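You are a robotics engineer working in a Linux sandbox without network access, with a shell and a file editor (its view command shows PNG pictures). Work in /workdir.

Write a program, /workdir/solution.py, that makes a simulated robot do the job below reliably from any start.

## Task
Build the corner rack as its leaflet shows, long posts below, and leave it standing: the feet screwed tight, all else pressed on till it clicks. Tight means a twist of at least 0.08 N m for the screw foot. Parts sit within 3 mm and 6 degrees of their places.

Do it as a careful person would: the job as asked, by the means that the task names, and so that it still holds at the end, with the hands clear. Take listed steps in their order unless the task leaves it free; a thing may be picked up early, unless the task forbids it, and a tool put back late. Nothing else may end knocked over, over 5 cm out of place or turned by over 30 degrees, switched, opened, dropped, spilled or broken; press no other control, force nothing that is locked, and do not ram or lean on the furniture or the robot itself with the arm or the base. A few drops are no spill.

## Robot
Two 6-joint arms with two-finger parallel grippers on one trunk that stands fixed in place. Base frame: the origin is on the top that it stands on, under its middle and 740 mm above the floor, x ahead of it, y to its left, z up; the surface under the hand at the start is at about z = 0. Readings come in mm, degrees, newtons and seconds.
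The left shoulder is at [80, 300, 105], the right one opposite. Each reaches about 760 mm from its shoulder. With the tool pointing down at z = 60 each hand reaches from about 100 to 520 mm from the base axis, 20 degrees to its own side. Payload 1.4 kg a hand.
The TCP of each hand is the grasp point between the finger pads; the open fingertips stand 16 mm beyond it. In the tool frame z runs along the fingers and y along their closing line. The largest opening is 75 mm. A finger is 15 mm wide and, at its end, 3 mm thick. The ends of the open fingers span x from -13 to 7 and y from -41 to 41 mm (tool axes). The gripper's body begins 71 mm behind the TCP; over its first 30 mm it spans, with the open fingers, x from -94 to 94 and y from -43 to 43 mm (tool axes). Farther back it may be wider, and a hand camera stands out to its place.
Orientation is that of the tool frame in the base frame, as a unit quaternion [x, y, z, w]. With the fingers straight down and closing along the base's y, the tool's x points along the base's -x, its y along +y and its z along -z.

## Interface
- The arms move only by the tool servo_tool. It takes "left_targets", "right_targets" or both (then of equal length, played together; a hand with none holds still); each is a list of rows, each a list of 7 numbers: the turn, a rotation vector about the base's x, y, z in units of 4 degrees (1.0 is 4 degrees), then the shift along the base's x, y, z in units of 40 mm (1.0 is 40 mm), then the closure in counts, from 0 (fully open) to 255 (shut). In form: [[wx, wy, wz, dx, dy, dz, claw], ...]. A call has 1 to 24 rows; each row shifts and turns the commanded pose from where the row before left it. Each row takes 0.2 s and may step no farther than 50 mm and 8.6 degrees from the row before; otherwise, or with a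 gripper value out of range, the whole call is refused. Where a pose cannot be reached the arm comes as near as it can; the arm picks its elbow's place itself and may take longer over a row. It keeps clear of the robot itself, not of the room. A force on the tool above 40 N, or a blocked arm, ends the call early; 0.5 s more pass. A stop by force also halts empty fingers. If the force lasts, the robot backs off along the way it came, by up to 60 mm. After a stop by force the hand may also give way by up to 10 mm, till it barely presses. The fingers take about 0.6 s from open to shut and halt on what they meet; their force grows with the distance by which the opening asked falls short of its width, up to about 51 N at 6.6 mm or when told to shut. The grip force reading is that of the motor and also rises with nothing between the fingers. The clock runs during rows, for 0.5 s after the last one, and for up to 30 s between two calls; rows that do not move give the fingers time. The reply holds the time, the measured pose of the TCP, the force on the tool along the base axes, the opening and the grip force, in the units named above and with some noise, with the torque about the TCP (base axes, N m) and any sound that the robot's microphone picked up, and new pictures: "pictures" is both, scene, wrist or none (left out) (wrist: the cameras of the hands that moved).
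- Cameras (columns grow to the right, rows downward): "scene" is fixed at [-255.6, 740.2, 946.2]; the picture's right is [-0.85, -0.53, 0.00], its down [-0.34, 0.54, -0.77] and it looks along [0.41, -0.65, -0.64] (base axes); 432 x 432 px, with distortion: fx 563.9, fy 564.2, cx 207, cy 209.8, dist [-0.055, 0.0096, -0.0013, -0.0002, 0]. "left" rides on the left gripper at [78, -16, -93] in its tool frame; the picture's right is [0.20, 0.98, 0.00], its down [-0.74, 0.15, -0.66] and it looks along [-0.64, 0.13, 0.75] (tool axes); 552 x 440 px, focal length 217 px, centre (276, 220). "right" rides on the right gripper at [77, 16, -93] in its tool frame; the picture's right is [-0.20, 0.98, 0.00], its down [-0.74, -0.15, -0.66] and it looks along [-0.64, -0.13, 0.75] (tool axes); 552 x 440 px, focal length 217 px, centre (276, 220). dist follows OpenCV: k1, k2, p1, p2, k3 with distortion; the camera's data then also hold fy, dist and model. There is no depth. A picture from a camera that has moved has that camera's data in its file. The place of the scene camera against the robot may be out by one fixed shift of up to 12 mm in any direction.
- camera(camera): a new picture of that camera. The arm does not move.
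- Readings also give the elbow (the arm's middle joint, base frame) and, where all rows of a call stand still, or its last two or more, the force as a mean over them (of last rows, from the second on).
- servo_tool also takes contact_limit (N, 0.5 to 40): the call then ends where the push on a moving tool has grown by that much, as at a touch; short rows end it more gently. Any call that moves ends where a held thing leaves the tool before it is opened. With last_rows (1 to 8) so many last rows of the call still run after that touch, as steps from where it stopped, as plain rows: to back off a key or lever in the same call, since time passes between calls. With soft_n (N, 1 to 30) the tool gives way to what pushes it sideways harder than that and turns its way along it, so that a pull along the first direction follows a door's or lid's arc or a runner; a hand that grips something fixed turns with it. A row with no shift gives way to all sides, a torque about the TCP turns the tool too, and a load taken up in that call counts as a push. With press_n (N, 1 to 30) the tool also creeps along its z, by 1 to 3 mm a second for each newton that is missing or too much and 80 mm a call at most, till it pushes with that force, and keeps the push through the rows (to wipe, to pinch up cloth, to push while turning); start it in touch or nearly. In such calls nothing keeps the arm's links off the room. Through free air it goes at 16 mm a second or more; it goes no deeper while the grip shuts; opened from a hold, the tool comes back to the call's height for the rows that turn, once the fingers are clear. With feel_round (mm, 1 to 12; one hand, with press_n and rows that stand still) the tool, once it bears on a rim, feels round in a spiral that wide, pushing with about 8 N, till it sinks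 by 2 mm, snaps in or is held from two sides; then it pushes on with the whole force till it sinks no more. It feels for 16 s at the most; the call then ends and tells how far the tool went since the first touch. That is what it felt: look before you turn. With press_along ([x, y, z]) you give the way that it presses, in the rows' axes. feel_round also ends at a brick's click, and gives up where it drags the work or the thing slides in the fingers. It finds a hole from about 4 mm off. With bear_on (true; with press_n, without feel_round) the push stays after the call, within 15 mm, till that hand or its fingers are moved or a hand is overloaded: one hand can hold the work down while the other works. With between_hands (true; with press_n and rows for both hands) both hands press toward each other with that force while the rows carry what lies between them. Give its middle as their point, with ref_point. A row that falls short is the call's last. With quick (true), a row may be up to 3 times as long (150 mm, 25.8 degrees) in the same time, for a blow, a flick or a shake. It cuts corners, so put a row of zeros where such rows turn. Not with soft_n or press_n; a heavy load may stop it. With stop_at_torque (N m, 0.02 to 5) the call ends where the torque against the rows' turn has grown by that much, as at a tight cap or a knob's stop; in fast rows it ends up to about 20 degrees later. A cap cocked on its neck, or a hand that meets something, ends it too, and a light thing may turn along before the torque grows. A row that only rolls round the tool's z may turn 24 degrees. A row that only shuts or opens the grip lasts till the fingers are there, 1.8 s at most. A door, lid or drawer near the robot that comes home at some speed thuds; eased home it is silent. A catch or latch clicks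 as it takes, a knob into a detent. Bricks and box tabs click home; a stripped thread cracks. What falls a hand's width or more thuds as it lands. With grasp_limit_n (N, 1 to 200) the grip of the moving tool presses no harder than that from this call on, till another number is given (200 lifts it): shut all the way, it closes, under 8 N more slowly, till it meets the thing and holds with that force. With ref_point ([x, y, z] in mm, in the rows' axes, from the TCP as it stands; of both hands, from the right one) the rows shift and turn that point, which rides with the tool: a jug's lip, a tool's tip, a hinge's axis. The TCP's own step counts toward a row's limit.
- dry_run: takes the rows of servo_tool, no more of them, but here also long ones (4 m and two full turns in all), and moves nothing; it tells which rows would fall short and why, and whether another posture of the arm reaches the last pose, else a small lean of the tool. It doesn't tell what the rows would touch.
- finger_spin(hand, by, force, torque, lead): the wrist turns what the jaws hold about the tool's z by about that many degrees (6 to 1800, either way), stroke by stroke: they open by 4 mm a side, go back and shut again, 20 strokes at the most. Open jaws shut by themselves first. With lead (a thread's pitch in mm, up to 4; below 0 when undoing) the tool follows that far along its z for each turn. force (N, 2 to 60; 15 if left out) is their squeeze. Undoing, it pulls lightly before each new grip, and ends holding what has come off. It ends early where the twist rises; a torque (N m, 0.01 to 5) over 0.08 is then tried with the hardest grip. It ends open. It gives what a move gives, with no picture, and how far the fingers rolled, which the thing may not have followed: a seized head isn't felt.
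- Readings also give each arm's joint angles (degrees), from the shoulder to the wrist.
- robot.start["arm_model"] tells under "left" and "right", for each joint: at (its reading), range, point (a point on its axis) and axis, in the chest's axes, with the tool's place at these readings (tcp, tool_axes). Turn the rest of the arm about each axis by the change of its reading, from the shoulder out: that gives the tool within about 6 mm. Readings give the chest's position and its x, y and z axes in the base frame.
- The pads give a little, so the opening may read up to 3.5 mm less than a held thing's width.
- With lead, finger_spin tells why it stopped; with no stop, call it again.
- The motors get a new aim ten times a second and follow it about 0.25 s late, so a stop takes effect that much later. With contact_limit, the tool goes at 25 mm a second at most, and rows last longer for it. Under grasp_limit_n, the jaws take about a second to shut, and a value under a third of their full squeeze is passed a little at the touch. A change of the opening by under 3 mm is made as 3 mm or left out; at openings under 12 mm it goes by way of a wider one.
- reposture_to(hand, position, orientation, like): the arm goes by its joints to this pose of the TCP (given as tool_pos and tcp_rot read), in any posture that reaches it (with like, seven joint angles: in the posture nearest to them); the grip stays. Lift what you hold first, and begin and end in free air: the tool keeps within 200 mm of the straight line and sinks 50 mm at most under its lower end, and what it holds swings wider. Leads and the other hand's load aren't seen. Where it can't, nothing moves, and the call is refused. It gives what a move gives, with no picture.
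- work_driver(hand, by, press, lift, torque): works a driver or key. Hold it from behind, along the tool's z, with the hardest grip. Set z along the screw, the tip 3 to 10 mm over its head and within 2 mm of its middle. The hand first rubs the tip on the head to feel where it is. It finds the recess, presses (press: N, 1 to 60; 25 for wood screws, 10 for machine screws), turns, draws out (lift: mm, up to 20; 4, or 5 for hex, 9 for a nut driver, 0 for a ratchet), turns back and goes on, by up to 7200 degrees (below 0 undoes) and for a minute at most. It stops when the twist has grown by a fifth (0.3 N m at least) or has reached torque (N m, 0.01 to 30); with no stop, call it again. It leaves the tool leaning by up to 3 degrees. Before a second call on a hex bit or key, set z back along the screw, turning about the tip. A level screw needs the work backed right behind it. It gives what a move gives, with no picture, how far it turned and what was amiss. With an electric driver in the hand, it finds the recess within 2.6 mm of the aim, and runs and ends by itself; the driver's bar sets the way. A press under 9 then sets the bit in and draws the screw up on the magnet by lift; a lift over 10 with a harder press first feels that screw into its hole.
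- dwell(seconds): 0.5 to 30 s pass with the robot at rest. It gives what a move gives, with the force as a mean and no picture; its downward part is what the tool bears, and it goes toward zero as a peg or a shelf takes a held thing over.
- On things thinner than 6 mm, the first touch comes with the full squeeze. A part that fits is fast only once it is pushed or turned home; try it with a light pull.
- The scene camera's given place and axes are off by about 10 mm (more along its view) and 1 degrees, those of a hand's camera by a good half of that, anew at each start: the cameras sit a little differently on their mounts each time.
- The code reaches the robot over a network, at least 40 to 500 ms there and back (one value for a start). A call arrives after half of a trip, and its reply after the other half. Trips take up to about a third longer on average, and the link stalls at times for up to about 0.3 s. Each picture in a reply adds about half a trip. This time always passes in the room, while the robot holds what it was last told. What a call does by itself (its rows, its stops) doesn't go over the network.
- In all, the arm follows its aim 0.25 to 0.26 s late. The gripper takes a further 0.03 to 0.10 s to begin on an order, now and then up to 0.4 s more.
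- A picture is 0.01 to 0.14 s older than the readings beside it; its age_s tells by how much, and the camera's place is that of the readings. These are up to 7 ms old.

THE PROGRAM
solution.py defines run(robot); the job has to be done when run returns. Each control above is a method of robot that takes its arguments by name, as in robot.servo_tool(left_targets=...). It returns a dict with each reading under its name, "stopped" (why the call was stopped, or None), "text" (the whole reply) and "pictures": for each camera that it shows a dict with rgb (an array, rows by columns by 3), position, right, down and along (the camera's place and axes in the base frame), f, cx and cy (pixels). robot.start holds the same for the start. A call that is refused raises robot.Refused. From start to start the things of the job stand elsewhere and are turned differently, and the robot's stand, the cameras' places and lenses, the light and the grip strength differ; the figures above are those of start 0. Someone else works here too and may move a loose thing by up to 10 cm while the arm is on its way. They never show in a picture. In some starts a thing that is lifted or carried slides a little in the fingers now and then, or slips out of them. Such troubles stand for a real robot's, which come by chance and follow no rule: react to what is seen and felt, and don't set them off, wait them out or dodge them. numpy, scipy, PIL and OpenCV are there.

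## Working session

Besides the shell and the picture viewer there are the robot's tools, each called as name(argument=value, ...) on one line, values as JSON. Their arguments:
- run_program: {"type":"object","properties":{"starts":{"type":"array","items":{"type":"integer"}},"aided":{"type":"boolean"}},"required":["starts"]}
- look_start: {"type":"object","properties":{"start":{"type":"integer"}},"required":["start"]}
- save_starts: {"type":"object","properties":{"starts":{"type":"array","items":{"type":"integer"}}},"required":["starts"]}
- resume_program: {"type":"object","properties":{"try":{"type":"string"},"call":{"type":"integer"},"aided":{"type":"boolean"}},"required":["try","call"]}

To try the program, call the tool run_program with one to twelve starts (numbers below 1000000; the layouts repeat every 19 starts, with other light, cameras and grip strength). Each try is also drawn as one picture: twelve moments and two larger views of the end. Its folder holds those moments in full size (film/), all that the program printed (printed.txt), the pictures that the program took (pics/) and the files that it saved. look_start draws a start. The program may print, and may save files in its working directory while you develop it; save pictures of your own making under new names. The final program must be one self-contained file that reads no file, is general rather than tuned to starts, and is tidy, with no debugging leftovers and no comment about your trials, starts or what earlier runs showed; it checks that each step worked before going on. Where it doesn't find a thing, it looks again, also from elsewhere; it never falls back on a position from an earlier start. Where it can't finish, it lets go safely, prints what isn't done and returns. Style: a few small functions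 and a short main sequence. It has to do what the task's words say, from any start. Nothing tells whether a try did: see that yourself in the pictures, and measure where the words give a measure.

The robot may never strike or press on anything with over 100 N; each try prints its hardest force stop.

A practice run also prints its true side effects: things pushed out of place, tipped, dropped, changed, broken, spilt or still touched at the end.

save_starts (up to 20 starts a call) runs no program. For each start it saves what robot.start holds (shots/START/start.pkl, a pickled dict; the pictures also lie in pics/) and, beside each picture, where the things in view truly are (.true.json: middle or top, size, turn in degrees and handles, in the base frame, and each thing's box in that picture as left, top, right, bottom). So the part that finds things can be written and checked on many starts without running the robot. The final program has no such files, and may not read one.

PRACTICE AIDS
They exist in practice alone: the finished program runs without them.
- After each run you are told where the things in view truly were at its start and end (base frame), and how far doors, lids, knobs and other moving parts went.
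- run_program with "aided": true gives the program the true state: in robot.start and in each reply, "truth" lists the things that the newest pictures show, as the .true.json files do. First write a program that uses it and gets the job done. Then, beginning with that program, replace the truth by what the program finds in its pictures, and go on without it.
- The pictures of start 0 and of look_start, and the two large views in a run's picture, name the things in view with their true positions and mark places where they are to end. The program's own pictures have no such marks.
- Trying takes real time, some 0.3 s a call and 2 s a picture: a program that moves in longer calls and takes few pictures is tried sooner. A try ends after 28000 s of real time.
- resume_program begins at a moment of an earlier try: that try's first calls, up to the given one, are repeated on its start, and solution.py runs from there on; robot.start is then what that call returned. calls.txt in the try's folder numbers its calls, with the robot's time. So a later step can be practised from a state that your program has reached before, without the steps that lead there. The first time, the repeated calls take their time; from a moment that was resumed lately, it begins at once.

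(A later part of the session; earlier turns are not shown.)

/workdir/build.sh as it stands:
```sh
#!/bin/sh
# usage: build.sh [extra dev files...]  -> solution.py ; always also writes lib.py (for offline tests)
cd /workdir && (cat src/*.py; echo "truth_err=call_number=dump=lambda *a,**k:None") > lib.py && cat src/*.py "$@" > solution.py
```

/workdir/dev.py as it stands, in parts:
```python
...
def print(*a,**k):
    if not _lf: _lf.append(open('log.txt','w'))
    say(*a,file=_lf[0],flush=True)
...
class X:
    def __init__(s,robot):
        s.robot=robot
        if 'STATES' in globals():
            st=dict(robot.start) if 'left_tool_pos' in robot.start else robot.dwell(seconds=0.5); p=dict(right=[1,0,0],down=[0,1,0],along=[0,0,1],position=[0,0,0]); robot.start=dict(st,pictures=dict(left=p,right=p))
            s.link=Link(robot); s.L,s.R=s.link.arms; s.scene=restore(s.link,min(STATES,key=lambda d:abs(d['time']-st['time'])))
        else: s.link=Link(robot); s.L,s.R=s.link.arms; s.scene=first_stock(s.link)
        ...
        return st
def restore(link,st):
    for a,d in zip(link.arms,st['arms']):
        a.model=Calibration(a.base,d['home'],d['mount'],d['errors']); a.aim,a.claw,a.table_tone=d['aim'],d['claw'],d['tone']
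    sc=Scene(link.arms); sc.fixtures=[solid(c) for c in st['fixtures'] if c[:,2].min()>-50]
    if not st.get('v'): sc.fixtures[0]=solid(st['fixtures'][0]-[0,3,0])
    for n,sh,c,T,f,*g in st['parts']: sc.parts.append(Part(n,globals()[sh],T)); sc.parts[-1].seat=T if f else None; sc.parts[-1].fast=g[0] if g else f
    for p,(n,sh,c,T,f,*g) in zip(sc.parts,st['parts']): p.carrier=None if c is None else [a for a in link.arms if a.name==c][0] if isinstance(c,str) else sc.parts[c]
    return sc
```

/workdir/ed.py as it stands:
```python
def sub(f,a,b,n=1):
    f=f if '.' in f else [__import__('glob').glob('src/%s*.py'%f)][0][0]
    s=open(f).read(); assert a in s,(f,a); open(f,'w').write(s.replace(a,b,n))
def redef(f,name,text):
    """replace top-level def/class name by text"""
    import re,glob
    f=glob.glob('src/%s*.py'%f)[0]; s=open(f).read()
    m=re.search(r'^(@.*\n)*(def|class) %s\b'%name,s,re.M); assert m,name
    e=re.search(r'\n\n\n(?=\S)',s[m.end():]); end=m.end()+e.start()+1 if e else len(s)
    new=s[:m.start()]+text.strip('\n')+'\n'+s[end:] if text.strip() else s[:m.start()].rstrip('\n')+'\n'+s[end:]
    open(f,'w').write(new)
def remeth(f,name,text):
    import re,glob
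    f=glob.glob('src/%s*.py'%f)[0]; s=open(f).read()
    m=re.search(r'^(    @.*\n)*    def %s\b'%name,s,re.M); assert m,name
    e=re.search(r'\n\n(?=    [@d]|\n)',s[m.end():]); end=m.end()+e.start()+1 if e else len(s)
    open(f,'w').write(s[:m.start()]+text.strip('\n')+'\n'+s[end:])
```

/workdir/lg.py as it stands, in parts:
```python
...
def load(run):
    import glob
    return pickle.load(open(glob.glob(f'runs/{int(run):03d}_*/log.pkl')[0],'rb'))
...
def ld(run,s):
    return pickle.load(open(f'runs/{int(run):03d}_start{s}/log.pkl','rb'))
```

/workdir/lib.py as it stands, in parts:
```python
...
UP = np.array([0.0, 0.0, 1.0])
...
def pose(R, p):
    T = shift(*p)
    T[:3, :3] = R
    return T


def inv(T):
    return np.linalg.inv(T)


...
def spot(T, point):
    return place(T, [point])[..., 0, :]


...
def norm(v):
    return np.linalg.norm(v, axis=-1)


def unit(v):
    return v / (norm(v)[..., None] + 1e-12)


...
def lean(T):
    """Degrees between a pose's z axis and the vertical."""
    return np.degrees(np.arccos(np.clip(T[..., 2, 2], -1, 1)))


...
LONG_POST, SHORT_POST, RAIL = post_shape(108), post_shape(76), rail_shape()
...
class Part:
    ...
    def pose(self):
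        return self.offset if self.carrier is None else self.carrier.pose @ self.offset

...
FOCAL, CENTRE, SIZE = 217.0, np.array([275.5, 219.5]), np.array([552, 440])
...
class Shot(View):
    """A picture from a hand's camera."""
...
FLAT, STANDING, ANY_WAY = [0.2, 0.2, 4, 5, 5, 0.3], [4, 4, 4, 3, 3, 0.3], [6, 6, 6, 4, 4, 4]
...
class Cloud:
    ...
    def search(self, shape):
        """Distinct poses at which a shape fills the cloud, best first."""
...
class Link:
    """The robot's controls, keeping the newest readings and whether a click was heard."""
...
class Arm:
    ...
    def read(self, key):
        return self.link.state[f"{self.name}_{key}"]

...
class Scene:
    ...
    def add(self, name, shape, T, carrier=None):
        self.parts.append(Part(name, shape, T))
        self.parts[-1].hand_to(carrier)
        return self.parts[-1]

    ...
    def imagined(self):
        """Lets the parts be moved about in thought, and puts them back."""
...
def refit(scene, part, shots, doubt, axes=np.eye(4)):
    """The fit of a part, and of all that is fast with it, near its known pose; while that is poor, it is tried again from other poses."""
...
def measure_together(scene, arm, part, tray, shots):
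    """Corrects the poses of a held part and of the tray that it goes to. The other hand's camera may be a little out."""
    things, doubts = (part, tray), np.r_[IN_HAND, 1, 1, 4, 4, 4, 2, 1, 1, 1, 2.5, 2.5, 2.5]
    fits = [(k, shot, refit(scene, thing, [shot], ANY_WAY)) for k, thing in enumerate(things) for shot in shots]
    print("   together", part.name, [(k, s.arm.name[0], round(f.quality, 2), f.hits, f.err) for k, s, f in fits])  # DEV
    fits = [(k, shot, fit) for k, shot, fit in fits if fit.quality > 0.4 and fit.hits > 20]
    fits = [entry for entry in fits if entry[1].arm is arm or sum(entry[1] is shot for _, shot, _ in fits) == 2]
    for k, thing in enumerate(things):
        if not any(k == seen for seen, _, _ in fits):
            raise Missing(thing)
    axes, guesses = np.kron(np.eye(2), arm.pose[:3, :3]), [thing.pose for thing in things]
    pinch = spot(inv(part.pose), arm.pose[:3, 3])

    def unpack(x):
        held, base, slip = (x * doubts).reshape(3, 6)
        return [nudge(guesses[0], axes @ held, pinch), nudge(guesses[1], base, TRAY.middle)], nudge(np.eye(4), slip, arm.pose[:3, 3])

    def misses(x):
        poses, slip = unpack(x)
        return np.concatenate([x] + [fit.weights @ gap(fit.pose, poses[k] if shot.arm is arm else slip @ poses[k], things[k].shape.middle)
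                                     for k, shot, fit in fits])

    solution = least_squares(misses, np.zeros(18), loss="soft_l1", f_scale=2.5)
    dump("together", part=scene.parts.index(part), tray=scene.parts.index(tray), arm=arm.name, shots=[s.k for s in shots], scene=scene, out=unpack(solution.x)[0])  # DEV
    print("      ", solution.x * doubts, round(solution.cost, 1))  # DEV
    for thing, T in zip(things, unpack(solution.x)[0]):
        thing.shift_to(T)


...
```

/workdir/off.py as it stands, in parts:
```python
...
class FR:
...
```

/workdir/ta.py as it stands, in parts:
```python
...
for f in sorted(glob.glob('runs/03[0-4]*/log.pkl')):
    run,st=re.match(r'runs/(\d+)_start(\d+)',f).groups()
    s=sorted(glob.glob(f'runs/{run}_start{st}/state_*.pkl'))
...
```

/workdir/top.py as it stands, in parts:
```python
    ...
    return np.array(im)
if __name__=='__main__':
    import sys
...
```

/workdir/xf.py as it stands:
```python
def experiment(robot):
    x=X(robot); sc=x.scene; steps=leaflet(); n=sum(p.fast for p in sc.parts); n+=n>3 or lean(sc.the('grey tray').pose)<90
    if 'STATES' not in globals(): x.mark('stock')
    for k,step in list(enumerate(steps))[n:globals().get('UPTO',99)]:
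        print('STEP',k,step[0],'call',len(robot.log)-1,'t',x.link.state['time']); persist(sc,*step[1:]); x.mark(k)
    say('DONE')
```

```bash
cd /workdir; cat src/c_vision.py
```

```text
# ---------------------------------------------------------------- pictures

FOCAL, CENTRE, SIZE = 217.0, np.array([275.5, 219.5]), np.array([552, 440])


def pixels(points):
    """Pixels of points given in the camera's frame."""
    return FOCAL * points[..., :2] / np.maximum(points[..., 2:], 1.0) + CENTRE


def sample(image, at):
    """An image's values at pixel positions."""
    if image.ndim == 3:
        return np.stack([sample(image[..., c], at) for c in range(image.shape[2])], -1)
    return map_coordinates(image, [at[..., 1], at[..., 0]], order=1, mode="nearest")


class View:
    """What a hand's camera sees at given joint readings."""

    def __init__(self, arm, reading):
        self.arm, self.reading, self.opening = arm, reading, arm.opening
        self.locate()

    def locate(self):
        self.tool = self.arm.model.true_pose(self.reading)
        self.camera = self.tool @ self.arm.model.mount

    def project(self, points):
        return pixels(place(inv(self.camera), points))

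    def on_level(self, at, z):
        """Where the rays through these pixels meet the level z."""
        rays = np.c_[(at - CENTRE) / FOCAL, np.ones(len(at))] @ self.camera[:3, :3].T
        return self.camera[:3, 3] + rays * ((z - self.camera[2, 3]) / np.minimum(rays[:, 2], -1e-3))[:, None]

    def sees(self, points, blockers=(), slack=1.5):
        """Which points are in the picture and hidden neither by the hand nor by a (shape, pose) blocker."""
        local = place(inv(self.camera), points)
        seen = (local[:, 2] > 20) & (np.abs(pixels(local) - CENTRE) < SIZE / 2 - 4).all(1)
        hand = [(FINGERS[s], self.tool @ shift(y=s * self.opening / 2)) for s in (1, -1)] + [(PALM, self.tool)]
        for shape, T in hand + list(blockers):
            seen[seen] = ~shape.hides(spot(inv(T), self.camera[:3, 3]), place(inv(T), points[seen]), slack)
        return seen


class Shot(View):
    """A picture from a hand's camera."""

    def __init__(self, arm, rgb):
        super().__init__(arm, arm.reading)
        self.k = call_number()  # DEV
        self.rgb, self.tones = rgb, np.log(cv2.GaussianBlur(rgb.astype("f4"), (0, 0), 0.5) + 12)


def sharp_edges(shot, shape, T, blockers):
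    """The visible edge points of a shape (in its frame) and their normals in the picture."""
    edges = shape.edges[shot.sees(place(T, shape.edges[:, :3]), [(shape, T), *blockers])]
    along = unit(shot.project(place(T, edges[:, :3] + 0.1 * edges[:, 3:])) - shot.project(place(T, edges[:, :3])))
    return edges[:, :3], along[:, ::-1] * [-1, 1]


def outline(shot, shape, T, blockers):
    """The visible points of a shape's outline (in its frame) and their outward normals in the picture."""
    points, normals, view = [], [], inv(shot.camera) @ T
    for piece in shape.pieces:
        at = np.clip(pixels(place(view, piece)), -600, 1200)
        loop = cv2.convexHull(at.astype("f4"), returnPoints=False).ravel()
        loop = np.r_[loop, loop[0]]
        sides = np.diff(at[loop], axis=0)
        run = np.r_[0, np.cumsum(norm(sides))]
        stops = np.arange(1, run[-1], 2.0)
        points.append(np.stack([np.interp(stops, run, axis) for axis in piece[loop].T], 1))
        normals.append(unit(sides[np.searchsorted(run, stops) - 1])[:, ::-1] * [1, -1])
    points, normals = np.vstack(points), np.vstack(normals)
    beyond = place(inv(view), 3 * (place(view, points) + np.c_[normals, np.zeros(len(points))]))
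    seen = ~shape.hides(inv(view)[:3, 3], beyond) & shot.sees(place(T, points), blockers)
    return points[seen], normals[seen]


def strongest_step(shot, at, normals, span, tint):
    """For each pixel, the place along its normal where the tone changes most (or a tint ends), if there is one."""
    offsets = np.arange(-span - 0.5, span + 0.51, 0.25)
    tones = sample(shot.tones, at[:, None] + offsets[:, None] * normals[:, None])
    change, offsets = tones[:, :-4] - tones[:, 4:], offsets[2:-2]
    change = norm(change) if tint is None else change @ tint
    best, height = change.argmax(1), change.max(1)
    peak = np.clip(change - 0.7 * height[:, None], 0, None) * (np.abs(offsets - offsets[best, None]) < 1.3)
    found = (best > 0) & (best < len(offsets) - 1) & (height > 0.05)
    blur = 0.0 if tint is None else 0.35  # a dark or strongly coloured thing looks this much smaller
    return at + ((peak * offsets).sum(1) / (peak.sum(1) + 1e-9) + blur)[:, None] * normals, found


def edge_equations(shot, members, blockers, span, slip):
    """Rows of an edge point's miss, its normal and its derivatives by a nudge and a swelling; and the number of points tried."""
    rows, tried, centre = [], 0, spot(members[0][1], members[0][0].middle)
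    for k, (shape, T) in enumerate(members):
        points, normals = (sharp_edges if shape.tint is None else outline)(shot, shape, T, [*blockers, *members[:k], *members[k + 1:]])
        points, tried = place(T, points), tried + len(points)
        at = shot.project(points)
        target, found = strongest_step(shot, at + slip, normals, span, shape.tint)
        slopes = np.stack([((shot.project(points + 0.01 * e) - at) * normals).sum(1) / 0.01 for e in np.eye(3)], 1)
        turns, swells = np.radians(np.cross(points - centre, slopes)), np.full(len(at), shape.tint is not None)
        rows.append(np.c_[((target - at) * normals).sum(1), normals, turns, slopes, swells][found])
    return np.vstack(rows), tried


class Fit:
    """A shape's pose, refined on its edges. `doubt`: degrees and mm by which the guess may be out, along `axes`.

    Each of several pictures may slip a little against the others, as the arm's place is not known exactly,
    and an outline may look a little too wide or too narrow. `attached` are shapes that move with it, with their offsets.
    """

    def __init__(self, shape, guess, shots, doubt, blockers=(), spans=(4, 3, 2, 2, 1.5, 1.5), axes=np.eye(4), attached=()):
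        axes, count = np.kron(np.eye(2), axes[:3, :3]), len(shots)
        prior = block_diag(axes / np.square(doubt) @ axes.T, 8, np.eye(2 * count) * (4 if count > 1 else 1e9))
        self.pose, step = guess, np.zeros(7 + 2 * count)
        for span in spans:
            members = [(shape, self.pose), *[(other, self.pose @ offset) for other, offset in attached]]
            rows, tried = zip(*[edge_equations(shot, members, blockers, span, slip) for shot, slip in zip(shots, step[7:].reshape(-1, 2))])
            slopes = np.c_[np.vstack(rows)[:, 3:], block_diag(*[r[:, 1:3] for r in rows])]
            misses, drift = np.vstack(rows)[:, 0], np.r_[gap(self.pose, guess, shape.middle), np.zeros(1 + 2 * count)]
            step[:6] = 0
            for _ in range(4):
                weighted = slopes.T / (1 + ((misses - slopes @ step) / (span / 4)) ** 2)
                step = np.linalg.solve(weighted @ slopes + prior, weighted @ misses - prior @ drift)
            self.pose = nudge(self.pose, step[:6], shape.middle)
        known = (weighted @ slopes)[:7, :7]
        self.certainty = known[:6, :6] - np.outer(known[6, :6], known[6, :6]) / (known[6, 6] + prior[6, 6])
        self.hits = int((np.abs(misses - slopes @ step) < 0.8).sum())
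        self.quality = self.hits / max(sum(tried), 1)

    @property
    def weights(self):
        """The matrix that turns a step away from this fit into misses of unit spread."""
        return inv(np.linalg.cholesky(inv(self.certainty + 1e-4 * np.eye(6)) + np.diag([0.15] * 3 + [0.4] * 3) ** 2))


# ---------------------------------------------------------------- finding trays

def round_spots(shot):
    """Centres of the small spots that are darker than their surroundings in some colour."""
    darker = (np.log(cv2.medianBlur(shot.rgb, 25).astype("f4") + 12) - shot.tones).max(2) > 0.22
    _, _, stats, centres = cv2.connectedComponentsWithStats(darker.astype("u1"), connectivity=4)
    w, h, area = stats[:, 2:].T
    return centres[(area > 5) & (area < 300) & (area > 0.5 * w * h) & (np.maximum(w, h) < 2.8 * np.minimum(w, h))]


def drain_matches(points):
    """Ways to lay a tray's drain holes on points of a level, best first, as (point, hole) index arrays."""
    holes, seen = DRAINS[:, 0] + 1j * DRAINS[:, 1], points[:, 0] + 1j * points[:, 1]
    a, b = np.nonzero(np.abs(np.abs(holes[:, None] - holes) - 20) < 4)
    i, j = np.nonzero(np.triu(np.abs(np.abs(seen[:, None] - seen) - 21) < 7))
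    if len(i) < 8:
        return []
    picks = np.linspace(0, len(i) - 1, min(len(i), 60)).astype(int)
    i, j = i[picks, None], j[picks, None]
    factor = (seen[j] - seen[i]) / (holes[b] - holes[a])
    laid = (seen[i][..., None] + factor[..., None] * (holes - holes[a, None])).reshape(-1, len(holes))
    distance, nearest = cKDTree(points[:, :2]).query(np.stack([laid.real, laid.imag], -1))
    close = distance < 3.5
    return [(nearest[k][close[k]], np.flatnonzero(close[k]))
            for k in np.argsort(-np.exp(-(distance / 3) ** 2).sum(1))[:150] if close[k].sum() >= 8]


def pose_from_drains(shot, spots, pairs, z):
    """The pose of a tray, seen from the side whose floor lies at z in its frame, and the spots that it explains."""
    holes, (used, matched) = DRAINS * [1, 1 if z else -1, 1] + z * UP, pairs
    lens = np.array([[FOCAL, 0, CENTRE[0]], [0, FOCAL, CENTRE[1]], [0, 0, 1]])
    for limit in (4, 2.5, 1.5):
        if len(used) < 8:
            return None, used
        _, w, p = cv2.solvePnP(holes[matched], spots[used], lens, None, flags=cv2.SOLVEPNP_SQPNP)
        T = pose(Rotation.from_rotvec(w.ravel()).as_matrix(), p.ravel())
        distance, nearest = cKDTree(spots).query(pixels(place(T, holes)))
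        used, matched = nearest[distance < limit], np.flatnonzero(distance < limit)
    return shot.camera @ T, used


def tray_name(shot, T):
    """A tray's name by the colour of its floor."""
    floor = place(T, np.vstack([arc(r, 1, np.linspace(-30, 30, 15)) for r in (46, 66, 86, 105)]))
    floor = floor[shot.sees(floor)]
    if len(floor) < 10:
        return None
    red, green, blue = np.median(sample(shot.tones, shot.project(floor)), axis=0) - shot.arm.table_tone
    return "pink" if red - 2 * green + blue > 0.22 else "grey" if green < 0.2 else "white"


def trays_in(shot, level=15):
    """The trays that a picture shows well, as a dict of name and fit."""
    spots, found = round_spots(shot), {}
    for _ in range(3):
        if len(spots) < 12:
            break
        options = [(*pose_from_drains(shot, spots, pairs, FLOOR_TOP), pairs)
                   for pairs in drain_matches(shot.on_level(spots, level))[:25]]
        if not options:
            break
        upright, used, pairs = max(options, key=lambda option: len(option[1]))
        if len(used) < 13:
            break
        name, inverted = tray_name(shot, upright), upright @ shift(z=FLOOR_TOP) @ turn(0, 180)
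        shape = TOP_TRAY if name == "white" else TRAY
        fit = max((Fit(shape, T, [shot], [3] * 3 + [5] * 3) for T in (upright, inverted)), key=lambda f: f.hits)
        if name and fit.quality > 0.55 and name not in found:
            found[name] = fit
        spots = np.delete(spots, used, axis=0)
    return found
```

```bash
cd /workdir; cat > ev.py <<'E'
"""cache the per-shot fits of all 'together' dumps with truth"""
from off import *
import lib,glob,re,sys
src=open('dev.py').read(); ns=dict(vars(lib)); exec(src[src.index('def restore'):],ns)
def dumps(run,st):
    with open(f'runs/{run:03d}_start{st}/dumps.pkl','rb') as f:
        while True:
            try: yield pickle.load(f)
            except EOFError: return
def rebuild(L,d):
    link=Link(FR(L)); sc=ns['restore'](link,d['state']); shots=[]
    for k in d['shots']:
        link.state=next(L[j] for j in range(k,0,-1) if 'left_tool_pos' in L[j]); n=L[k]['kw']['camera']
        s=Shot([a for a in link.arms if a.name==n][0],L[k]['pictures'][n]['rgb']); s.truth=L[k].get('truth'); s.k=k; shots.append(s)
    link.state=next(L[j] for j in range(d['k'],0,-1) if 'left_tool_pos' in L[j])
    arm=[a for a in link.arms if a.name==d['arm']][0]
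    part,tray=sc.parts[d['part']],sc.parts[d['tray']]
    return sc,arm,part,tray,shots
def truth_near(shots,part,T=None):
    c=spot(part.pose if T is None else T,(5.5,0,25) if part.shape is RAIL else (64,0,15) if 'tray' in part.name else part.shape.middle)
    ts=[t for s in shots for t in s.truth or [] if all(w in t['name'] for w in part.name.split())]
    if not ts: return None
    t=min(ts,key=lambda t:norm(c-t['centre']))
    return c-t['centre'] if norm(c-t['centre'])<25 else None
if __name__=='__main__':
  run=int(sys.argv[1])
  for f in sorted(glob.glob(f'runs/{run:03d}_start*/dumps.pkl')):
    st=int(re.search(r'start(\d+)',f)[1]); L=ld(run,st)
    for d in dumps(run,st):
        sc,arm,part,tray,shots=rebuild(L,d)
        if part.name!=sys.argv[2]: continue
        R=arm.pose[:3,:3]
        def rel(P,Tr):
            a,b=truth_near(shots,part,P),truth_near(shots,tray,Tr)
            if a is None or b is None: return None
            e=a-b; h=unit(R[:,2]*[1,1,0]+1e-3*R[:,0]*[1,1,0]); y=R[:,1]; h=np.cross(y,UP)*np.sign(np.cross(y,UP)@-R[:,0] if lean(arm.pose)>135 else np.cross(y,UP)@R[:,2])
            return np.array([e@h,e@y,e[2]])
        fits=[(s.arm is arm,refit(sc,part,[s],ANY_WAY),refit(sc,tray,[s],ANY_WAY)) for s in shots]
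        print(st,d['k'],'tilt %3d'%(180-lean(arm.pose)),'prior',rel(part.pose,tray.pose),'out',rel(*d['out']),*[f"{'own' if o else 'obs'} {rel(p.pose,t.pose)} h{p.hits} q{p.quality:.1f}" for o,p,t in fits])
E
./build.sh dev.py xf.py; time python3 ev.py 34 finial | sed 's/  */ /g; s/\[ /[/g'
```

```text
40 740 tilt 89 prior [1.1 -0.9 0.5] out [-0.9 0.5 0.7] own [-0.1 0.4 1.6] h22 q0.8 obs [-1. -0.3 -0.2] h31 q0.8
40 796 tilt 89 prior [1.3 -3.4 3.6] out [0.6 -0. 1.3] own [2.8 -0.6 2.5] h31 q1.0 obs [0.6 -1.5 0.5] h17 q0.9
40 953 tilt 79 prior [-0.8 0.6 3.5] out [1.3 -0.7 0.2] own [5.6 -0.6 1. ] h30 q0.9 obs [0.1 0.1 0.6] h34 q0.9
42 748 tilt 44 prior [4.3 1.1 -2.1] out [3.5 -0.6 -1.3] own [5.2 -1.1 -1.8] h32 q0.9 obs [0.3 0.2 0.1] h20 q0.9
42 762 tilt 40 prior [2.9 -2.4 -1.2] out [4.5 -1.8 -1.4] own [4.3 -1.6 -1.3] h34 q1.0 obs [2.2 -1.3 2. ] h12 q0.6
42 775 tilt 37 prior [5.7 -0.7 -1.4] out [4.5 -0.6 -1.4] own [4.6 -0.6 -1.4] h33 q0.9 obs [6.1 1. 3.9] h14 q0.5
42 787 tilt 38 prior [4.5 -0.8 -2.2] out [5.4 -1. -2.4] own [4.8 -0.6 -2.2] h34 q1.0 obs [1.4 0.3 2.5] h16 q0.8
42 835 tilt 43 prior [2. -1.5 0.3] out [2.6 -1.1 -0.9] own [3.6 -1.3 -1.3] h39 q1.0 obs [1.5 -0.3 2. ] h20 q0.7
42 848 tilt 39 prior [3.2 -1.8 -0.4] out [3.4 -1. -0.8] own [3.3 -0.9 -0.8] h38 q1.0 obs [2.6 -0.3 2.3] h19 q0.7
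42 863 tilt 38 prior [2.8 -0.6 -1.7] out [3.2 -0. -2. ] own [3. 0.1 -1.9] h38 q1.0 obs [2.2 1.1 2.6] h16 q0.6
42 878 tilt 37 prior [4.7 -0.8 -2.1] out [4.2 -0.7 -1.9] own [4.1 -0.7 -1.9] h37 q1.0 obs [1.3 -2.1 2. ] h12 q0.5
42 930 tilt 36 prior [3.4 2.1 -1.1] out [2. -0.6 -1. ] own [3.4 -0.9 -1.6] h34 q1.0 obs [3.5 1.2 3.3] h17 q0.7
42 961 tilt 72 prior [2.6 2.8 1.6] out [-0.2 0.3 0.4] own [1.8 -0.6 1.5] h26 q0.7 obs [-0.2 -0.8 0.9] h30 q0.9
42 1024 tilt 79 prior [2.2 -0.3 1.9] out [1.2 0.2 1.3] own [3.6 0.6 2.1] h31 q0.9
43 782 tilt 79 prior [3. -0.5 0.3] out [-0.3 -0. 0. ] own [3.9 -0.3 0.5] h31 q1.0 obs [0.5 1. 1.4] h26 q0.8
43 839 tilt 79 prior [-0.1 -1. 1.5] out [-0.4 -0.4 0.1] own [-0.6 -0.9 3.5] h20 q0.7 obs [-0.6 -1.4 -1.2] h26 q0.7
43 893 tilt 79 prior [-0.2 -0. 1.1] out [2.1 0.4 0.5] own [3.5 0.4 1. ] h31 q0.9
43 910 tilt 83 prior [3.1 -0.7 0.6] out [2.9 -0. 0.5] own [4.3 -0.2 1.1] h31 q0.9 obs [0.7 3. 1.9] h0 q0.0 obs [1.3 2.1 1.2] h0 q0.0 obs [-4.3 2.6 1.1] h1 q1.0
45 778 tilt 79 prior [0.5 0.5 2.6] out [0.6 -0.2 -0. ] own [2.6 -0.2 0.3] h35 q0.9 obs [-0.1 0.5 1. ] h30 q1.0
45 810 tilt 80 prior [2.6 1.1 1.3] out [5.9 0.7 1.2] own [7.5 0.6 1.7] h34 q0.9 obs [-0.2 2.3 0.6] h12 q1.0
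45 873 tilt 79 prior [4. -2.7 1.1] out [0.3 -0.4 -0.1] own [3.9 -0.6 1.1] h32 q0.8 obs [0. -1.1 0.3] h32 q0.9
46 833 tilt 89 prior [0.4 -0. 3.5] out [-1. 0.7 0.9] own [2.3 1.2 2.8] h31 q1.0 obs [-1.1 2.3 -0.4] h28 q0.9
46 990 tilt 79 prior [0.2 0.8 1.8] out [-1. -0.7 -0.4] own [4.7 -1.6 1.7] h34 q1.0 obs [-1. -0.6 0.1] h26 q0.8
46 1053 tilt 79 prior [4.2 -0.6 0.8] out [0.1 0.3 0.7] own [5.7 -0.5 1.6] h31 q0.9 obs [-1.1 -1.1 -2.3] h25 q0.8
47 751 tilt 79 prior [1.4 1.1 1.2] out [-0.8 0.2 -0.7] own [4.2 0.1 -0.9] h32 q0.9 obs [-1.1 0.1 -0.4] h25 q0.9
47 779 tilt 89 prior [3. -0.7 1.2] out [-0.2 -0.3 0.5] own [3.4 -0.7 1.9] h25 q1.0 obs [0.6 1.5 0.1] h29 q0.8
49 807 tilt 72 prior [0.9 0.2 0.5] out [-0.2 -0.3 1.7] own [0.3 -0.6 2.2] h28 q0.9 obs [-0.6 -0.8 -0.3] h22 q0.7
49 863 tilt 89 prior [1.6 -2.1 2.4] out [-0.1 -0.2 1.5] own [1.6 -0.4 2.5] h28 q0.9 obs [-1.1 -0.4 0.2] h20 q1.0
49 920 tilt 79 prior [1.4 1. 1.9] out [0.4 -0.7 0. ] own [4.9 -0.6 1. ] h30 q0.9 obs [-1.6 -1.7 -0.6] h26 q0.9
53 741 tilt 89 prior [1.7 0.7 0.8] out [0.6 1.2 1. ] own [3.6 1.5 1.7] h28 q0.9 obs [0.1 1. 0.3] h29 q0.9
53 791 tilt 90 prior [3.5 -1.7 1.1] out [0.7 -0.5 0.3] own [4. -0.6 1.2] h25 q0.9 obs [0.7 -0.8 0.2] h22 q0.8
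53 859 tilt 79 prior [5.1 -1. 2.2] out [4.7 -0.6 1.1] own [6.4 -1. 1.6] h35 q1.0 obs [2.1 -1. 0.2] h14 q1.0
54 761 tilt 71 prior [0.4 -0.3 1.7] out [-0.8 1.4 2. ] own [1.3 0.7 2.9] h29 q0.8 obs [-0.9 1.7 0.7] h25 q0.7
54 818 tilt 79 prior [-0.7 -0.5 1.7] out [1.1 -0.8 1.4] own [3.6 -1.1 2.2] h34 q1.0 obs [-0.7 -0.1 1.2] h16 q0.8
54 832 tilt 81 prior [1.8 -1. 2. ] out [1.9 -0.2 1.7] own [4.5 -0.7 2.6] h34 q1.0 obs [0.5 -1. 0.6] h16 q0.9
54 890 tilt 79 prior [2.9 -1.6 2.1] out [0.8 -0.1 -0.2] own [5.7 -0.6 1. ] h32 q0.9 obs [-0.6 -1. -0.5] h29 q0.8
56 777 tilt 72 prior [-0.1 -0.2 1.4] out [0.6 -1.3 2.6] own [1.2 -1. 2.7] h25 q0.7 obs [-0.3 1. 0.1] h13 q0.7
56 793 tilt 70 prior [1.9 -0.6 2.2] out [0.6 -0.5 1.3] own [0.9 -0.6 1.3] h25 q0.7 obs [0.2 1.4 -0.4] h15 q0.8 obs [1. 0.2 0. ] h13 q0.8
56 809 tilt 71 prior [0.7 0.2 1.8] out [2.6 0.2 1.5] own [2.6 -0. 1.4] h27 q0.8 obs [-0.4 -0.3 2.5] h11 q0.8
56 825 tilt 69 prior [1.8 -2.6 1.9] out [0.4 -0.9 2.3] own [0.3 -1.1 2.3] h29 q0.9 obs [-0.5 -2.3 3.4] h14 q0.9
56 881 tilt 79 prior [4.6 -0.8 0.3] out [2.4 -0.1 0.5] own [5.9 -0.6 1. ] h29 q0.9 obs [0.4 1.8 -1.2] h25 q0.8
56 942 tilt 79 prior [-2.1 -0.5 2. ] out [1.9 0.7 0.5] own [5.1 2. 2.2] h33 q1.0 obs [-1. 0.2 0.4] h29 q0.8
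real	1m0.308s
user	0m59.679s
sys	0m0.679s
```

```bash
cd /workdir; (python3 ev.py 34 "short post" > /tmp/sp.txt; python3 ev.py 34 "guard rail" > /tmp/gr.txt ) & python3 ev.py 34 "long post" > /tmp/lp.txt;  python3 ev.py 34 "foot" > /tmp/ft.txt; wait; for f in sp lp ft gr; do echo == $f; sed 's/  */ /g; s/\[ /[/g' /tmp/$f.txt | awk 'NR%2==1' | head -16| cut -c1-150; done
```

```text
== sp
40 594 tilt 27 prior [-0.9 -0. 0.7] out [-0. -0.6 -0.5] own [1.3 -1.1 -1.9] h53 q0.7 obs [-0.3 -0.5 -1.8] h46 q0.7
40 654 tilt 43 prior [3. 2.3 -1. ] out [0.2 -0.5 -0.7] own [4.5 -1.4 -3.9] h90 q1.0 obs [0.6 0.2 -0.7] h56 q0.9
42 631 tilt 19 prior [1.3 -0.3 -0.8] out [1.4 -0.6 -4.1] own [1.6 -0.9 -3.1] h50 q0.7 obs [1.7 1.1 -3. ] h28 q0.5
43 639 tilt 27 prior [-0.6 1.4 -2.5] out [0.9 0. -0.9] own [2.7 -0.9 -4.1] h73 q0.9 obs [1.5 1.6 -1.1] h26 q0.5 obs [1.2 -0.3 -1.4] h41 q0.8
43 698 tilt 35 prior [-0.9 -0.8 -1. ] out [1.3 -0.2 -0. ] own [2.3 -0.6 -1.8] h86 q1.0 obs [1. -1.2 -0.9] h46 q0.8
45 652 tilt 28 prior [3.9 0.9 -0.2] out [2.4 0.5 -3.2] own [3.1 -0.5 -3.3] h78 q0.9 obs [1.9 4.2 -2.9] h53 q0.8
46 646 tilt 35 prior [1.9 1.3 1.5] out [1.4 0.7 -0.6] own [3.1 0.8 -2.4] h76 q0.8 obs [-3.5 -6.1 1. ] h39 q0.7 obs [1.9 0.4 -1. ] h34 q0.6
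46 702 tilt 28 prior [-0.7 0.6 -0.1] out [-0.2 -0.3 0.7] own [1.3 -0.7 -2.2] h75 q0.9 obs [-0.8 -0.6 -4.2] h45 q0.8
47 616 tilt 19 prior [1.9 -0.6 0.2] out [0.1 -0.2 -1. ] own [2.7 -0.7 -3.1] h47 q0.7 obs [-0.3 0.1 -1.4] h46 q0.9
49 634 tilt 27 prior [-1.7 -0.1 -1.8] out [0.2 -0.1 -0.3] own [2. -0.5 -3.5] h64 q0.9 obs [-0.2 -1.1 -0.6] h53 q0.9
49 693 tilt 42 prior [2.7 0.1 -0.7] out [-0.1 -0.6 -1.8] own [2.6 -1.3 -4.6] h90 q0.9 obs [1.2 1. -0.2] h39 q0.7
53 621 tilt 19 prior [1.3 -0.4 -1.6] out [2.1 -0.7 -3.7] own [2.8 -1.7 -2.9] h46 q0.7 obs [2.6 1.5 -4.1] h45 q0.8
54 613 tilt 19 prior [9.4 -1. -1.6] out [-0.4 0.5 0.9] own [5.9 -2.1 -4.4] h61 q0.8 obs [0.3 2.6 3.9] h28 q0.5 obs [2.7 -3.9 -5. ] h64 q1.0
54 675 tilt 27 prior [0.9 2.2 -0.8] out [0.6 0.5 1.9] own [3.3 -0.8 -5.4] h50 q0.6 obs [-1.2 -0.6 -2.1] h49 q0.8
56 666 tilt 19 prior [-1.8 0.2 -1.7] out [-1.5 0.8 -1.4] own [1. 0.4 -5.8] h29 q0.4 obs [-2.5 -0.3 -2.1] h37 q0.7
== lp
40 444 tilt 19 prior [-2. 1.4 -1.6] out [-0.5 -0.3 -0.4] own [1.3 -1. -2.2] h57 q0.6 obs [-1.1 -0.1 -1.2] h71 q0.8
40 511 tilt 27 prior [2.5 0.9 -1. ] out [0.5 -0.1 -1.7] own [3.6 -0.6 -5.3] h79 q0.7 obs [1.3 1.8 -0.5] h71 q0.8
42 486 tilt 19 prior [1.2 -1.2 -0.9] out [0.2 -0.9 -0.9] own [0.5 -1.7 -3.3] h80 q0.8 obs [1.3 -0.6 -0.7] h42 q0.6 obs [0.7 0.3 -0.9] h52 q0.7 obs [0.
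43 495 tilt 28 prior [1.3 1.2 -1.6] out [0.2 -0.1 -0.5] own [1.6 -0.3 -2.4] h112 q1.0 obs [-0.2 0.2 -1.2] h56 q0.7
43 554 tilt 19 prior [-0.4 -0.2 0.5] out [0.4 -0.2 -0.6] own [1.1 -0.1 -1.3] h84 q0.8 obs [1.4 0.1 0.9] h63 q0.7
45 493 tilt 19 prior [1.6 -1.1 -1.1] out [0.3 -1.3 -1.4] own [3.2 -1.8 -3.2] h82 q0.7 obs [0.3 -2.7 -1.5] h76 q0.8
46 496 tilt 27 prior [-1.4 3.6 -0.1] out [0.7 0.5 -0.6] own [2.1 0. -1.4] h87 q0.8 obs [1. 0.1 -1.7] h65 q0.8
46 560 tilt 19 prior [-0.7 -0.5 -0.2] out [-0.1 -0.8 -0.5] own [1.8 -1.1 -2. ] h83 q0.8 obs [-0.6 0.7 -4.1] h58 q0.9
47 474 tilt 19 prior [0.3 -0.8 -0.5] out [-0.2 -0.6 -1. ] own [1.4 -0.7 -2.4] h71 q0.7 obs [-0.1 -0.5 -1.3] h57 q0.7
49 481 tilt 19 prior [0.1 1.3 -1.5] out [-0. -0.2 -5.2] own [0.7 -1.2 -2.7] h62 q0.6 obs [0.2 1.3 -4.1] h80 q0.8
49 550 tilt 27 prior [0.1 0.6 -1.4] out [-1.1 0.3 -0.7] own [1. -0.5 -3.2] h86 q0.8 obs [0.6 -0.4 -2.6] h64 q0.9
53 478 tilt 9 prior [0.8 -1.6 -0.8] out [2.5 -1.5 1.1] own [4.3 -2.4 2.4] h53 q0.8 obs [1.7 0.8 -0.1] h82 q0.9
54 464 tilt 19 prior [-0.8 -0.4 -1.6] out [0. 0.2 -4.2] own [1.1 -0.3 -3.5] h68 q0.7 obs [-1.2 1.2 -4. ] h74 q0.7
54 528 tilt 19 prior [-0.3 0.2 0.4] out [-0.6 -0.5 -2. ] own [1. -1. -3.5] h74 q0.7 obs [-0.5 0.7 -0.5] h67 q0.7
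56 515 tilt 19 prior [-0.6 0.3 0.5] out [-1.6 1.2 -0.6] own [1.2 0.7 -1.7] h63 q0.6 obs [-0.6 -0.5 0.1] h46 q0.6
== ft
40 77 tilt 0 prior [1.9 -2.1 -0.5] out [-4.7 0.8 2.3] own [-7.8 2. 4.2] h21 q0.5 obs [-2.7 -1.6 2.9] h28 q0.8
40 310 tilt 0 prior [-2.1 -0.1 -1.2] out [-2.4 0.2 0.4] own [1.2 -0.2 1.6] h17 q0.6 obs [-3.8 0.4 -1. ] h33 q0.7
42 160 tilt 0 prior [3.2 0.8 -2.4] out [2.3 -0.4 -0.7] own [-3.8 1.8 -4.3] h22 q0.5 obs [2. -1. -0.5] h20 q0.5
43 79 tilt 0 prior [-1.3 -0.5 -0.8] out [-1.4 -0.5 0.1] own [-0.9 0.6 4.5] h17 q0.6 obs [-1.8 -0.7 -0.4] h31 q0.6
43 348 tilt 0 prior [-1.9 -2.4 -0.3] out [0.9 0.8 -0.5] own [0.9 0. 0.2] h16 q0.5 obs [-6.6 4.2 -3.6] h40 q0.6
45 160 tilt 0 prior [-1.2 -0.4 -0.8] out [0.3 -0.2 -0.7] own [-0.2 -0. 0.5] h20 q0.5 obs [-3.2 -2.1 -4.8] h34 q0.6
46 77 tilt 0 prior [2.3 -1.5 -0.9] out [-5.5 -1.3 -0.1] own [-4.5 2.9 -7.2] h20 q0.4 obs [2. -0.1 1.3] h17 q0.7
46 367 tilt 0 prior [3.5 -1.8 0.3] out [-0.7 0.2 -0.2] own [-3.3 -2.9 -3. ] h21 q0.5 obs [-0.8 2.8 -0.6] h31 q0.5
47 158 tilt 0 prior [1.1 0.3 -0.2] out [0.1 -0.8 0.5] own [-0.2 -0.8 -0.5] h19 q0.6 obs [-1.1 -2.1 -1. ] h33 q0.6
49 81 tilt 0 prior [0.7 -4. -2.3] out [-0.3 -1.3 -0.1] own [-6.4 -4.1 -5. ] h20 q0.5 obs [-2.5 -0.9 -1.6] h41 q0.6
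49 334 tilt 0 prior [-0.3 -3. -2.3] out [-0.5 -0.9 -0.1] own [-6.4 3.3 -10.3] h17 q0.4 obs [0.1 -1.2 -0.6] h45 q0.6
53 197 tilt 0 prior [0. -1.2 -2.3] out [-0.9 -1. -0.6] own [-4. -1.6 -5.5] h18 q0.4 obs [-3.6 -2.2 -1.4] h38 q0.7
54 78 tilt 0 prior [0.5 -2.8 -0.1] out [-1.2 -0.3 0.1] own [1.1 -0.6 0.2] h20 q0.6 obs [-0.8 -0.9 -0.2] h28 q0.6
54 341 tilt 0 prior [-0.2 -1.3 -1. ] out [2.2 0.3 -1.3] own [2. 0.3 -0.3] h21 q0.7 obs [5.3 -7.3 0.2] h55 q0.6
56 203 tilt 0 prior [-0.2 1.5 -2.3] out [-0.3 -0.4 0. ] own [2.4 -0.4 -0.7] h17 q0.6 obs [-0.3 0.9 0.2] h51 q0.8
== gr
40 988 tilt 48 prior [-0.3 2.3 0.4] out [1.3 -1. -0.9] own [1.6 -1.3 -2.1] h214 q0.9 obs [0.3 0.2 0.6] h118 q0.9
45 909 tilt 47 prior [1. -2.8 1.4] out [0.2 -1.6 0.7] own [0.2 -1.5 0.7] h250 q0.8 obs [-0.1 -3.5 2. ] h48 q0.9
49 1021 tilt 63 prior [0.8 1.5 1.9] out [0.5 -0.9 -0.1] own [0.6 0.1 1.4] h89 q0.9 obs [0.3 -2.7 -1.2] h182 q0.9
54 978 tilt 62 prior [0.4 1.6 2.9] out [0.7 -0.4 0.3] own [0.9 -0.4 0.3] h100 q0.9 obs [1.7 -1.7 -0.3] h144 q0.9
```

```bash
cd /workdir; python3 - <<'E'
from ed import *
sub('c','''        self.hits = int(''','''        self.sight = (spot(self.pose, shape.middle) - shots[0].camera[:3, 3]) * (shape.tint is not None)
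        self.hits = int(''')
sub('c','''        """The matrix that turns a step away from this fit into misses of unit spread."""
        return inv(np.linalg.cholesky(inv(self.certainty + 1e-4 * np.eye(6)) + np.diag([0.15] * 3 + [0.4] * 3) ** 2))''','''        """The matrix that turns a step away from this fit into misses of unit spread. An outline tells distance poorly."""
        spread = np.diag([0.15] * 3 + [0.4] * 3) ** 2 + block_diag(np.zeros((3, 3)), np.outer(self.sight, self.sight) * RAYS[0] ** 2)
        return inv(np.linalg.cholesky(inv(self.certainty + 1e-4 * np.eye(6)) + spread))''')
sub('c','FOCAL, CENTRE, SIZE =','RAYS = [0.05, 9]\nFOCAL, CENTRE, SIZE =')
sub('h_sk','fit.hits > 20]','fit.hits > RAYS[1]]')
E
./build.sh dev.py xf.py
cat > ev2.py <<'E'
from ev import *
run=34; names=sys.argv[1].split(','); res={}
lib.print=lambda *a,**k:None
VAR=eval(sys.argv[2])
for f in sorted(glob.glob(f'runs/{run:03d}_start*/dumps.pkl')):
    st=int(re.search(r'start(\d+)',f)[1]); L=ld(run,st); seen=set()
    for d in dumps(run,st):
        sc,arm,part,tray,shots=rebuild(L,d)
        if part.name not in names or d['part'] in seen: continue
        seen.add(d['part'])
        R=arm.pose[:3,:3]; y=R[:,1]; h=np.cross(y,UP)*np.sign(np.cross(y,UP)@-R[:,0] if lean(arm.pose)>135 else np.cross(y,UP)@R[:,2])
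        cache={}; orig=lib.refit
        def cached(scene,p,ss,*a):
            key=(id(p),id(ss[0]))
            if key not in cache: cache[key]=orig(scene,p,ss,*a)
            return cache[key]
        lib.refit=cached
        for v in VAR:
            lib.RAYS[:]=v
            with sc.imagined():
                try: lib.measure_together(sc,arm,part,tray,shots)
                except Missing: res.setdefault((part.name,v),[]).append([np.nan]*3); continue
                a,b=truth_near(shots,part),truth_near(shots,tray)
                if a is not None and b is not None: e=a-b; res.setdefault((part.name,v),[]).append([e@h,e@y,e[2]])
        lib.refit=orig
for k,v in res.items():
    v=np.array(v); l=norm(v[:,:2]); print(k,len(v),'miss',np.isnan(l).sum(),'mean',np.nanmean(v,0),'rms %.2f'%np.sqrt(np.nanmean(l**2)),'worst',np.sort(l[~np.isnan(l)])[::-1][:5])
E
V="[(0,20),(0.03,9),(0.06,9),(0.15,9)]"; python3 ev2.py "finial,foot,guard rail" "$V" & python3 ev2.py "short post,long post" "$V"; wait
```

```text
('long post', (0, 20)) 30 miss 0 mean [-0.1 -0.2 -1. ] rms 1.25 worst [2.6 2.3 2.2 2.1 2. ]
('long post', (0.03, 9)) 30 miss 0 mean [-0.2 -0.2 -1.1] rms 1.27 worst [2.7 2.6 2.  1.9 1.8]
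('long post', (0.06, 9)) 30 miss 0 mean [-0.2 -0.2 -1.2] rms 1.28 worst [2.6 2.6 2.  1.8 1.8]
('long post', (0.15, 9)) 30 miss 0 mean [-0.2 -0.2 -1.3] rms 1.31 worst [2.6 2.5 2.  1.8 1.7]
('short post', (0, 20)) 30 miss 0 mean [ 0.6 -0.2 -1.1] rms 1.86 worst [7.9 2.4 2.2 1.7 1.7]
('short post', (0.03, 9)) 30 miss 0 mean [ 0.5 -0.2 -1.2] rms 1.90 worst [8.5 1.8 1.7 1.7 1.6]
('short post', (0.06, 9)) 30 miss 0 mean [ 0.4 -0.3 -1.4] rms 1.93 worst [8.8 1.8 1.8 1.7 1.5]
('short post', (0.15, 9)) 30 miss 0 mean [ 0.3 -0.3 -1.4] rms 1.95 worst [8.9 1.8 1.8 1.8 1.5]
('foot', (0, 20)) 30 miss 2 mean [-1.  -0.3  0. ] rms 2.54 worst [7.7 5.8 5.2 3.1 2.4]
('foot', (0.03, 9)) 30 miss 0 mean [-1.3 -0.4  0.1] rms 3.38 worst [8.8 7.2 6.7 5.8 5.5]
('foot', (0.06, 9)) 30 miss 0 mean [-1.4 -0.4  0.1] rms 3.40 worst [9.3 7.6 6.7 5.8 5.1]
('foot', (0.15, 9)) 30 miss 0 mean [-1.5 -0.3  0. ] rms 3.40 worst [9.8 7.9 6.5 5.5 4.7]
('finial', (0, 20)) 29 miss 0 mean [ 0.8 -0.1  0.6] rms 1.90 worst [5.9 4.7 3.6 2.4 2.1]
('finial', (0.03, 9)) 29 miss 0 mean [ 0.2 -0.   0.4] rms 1.37 worst [3.2 2.5 2.4 2.2 1.9]
('finial', (0.06, 9)) 29 miss 0 mean [ 0.2 -0.1  0.3] rms 1.36 worst [3.1 2.5 2.4 2.3 1.8]
('finial', (0.15, 9)) 29 miss 0 mean [ 0.1 -0.1  0.2] rms 1.36 worst [3.1 2.6 2.5 2.2 1.7]
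('guard rail', (0, 20)) 8 miss 0 mean [ 0.5 -0.9 -0. ] rms 1.16 worst [1.7 1.6 1.3 1.2 1.1]
('guard rail', (0.03, 9)) 8 miss 0 mean [ 0.4 -0.6  0.2] rms 1.06 worst [1.8 1.7 1.3 0.7 0.6]
('guard rail', (0.06, 9)) 8 miss 0 mean [ 0.4 -0.6  0.2] rms 1.11 worst [2.  1.7 1.4 0.6 0.6]
('guard rail', (0.15, 9)) 8 miss 0 mean [ 0.4 -0.6  0.2] rms 1.14 worst [2.1 1.8 1.4 0.6 0.6]
```

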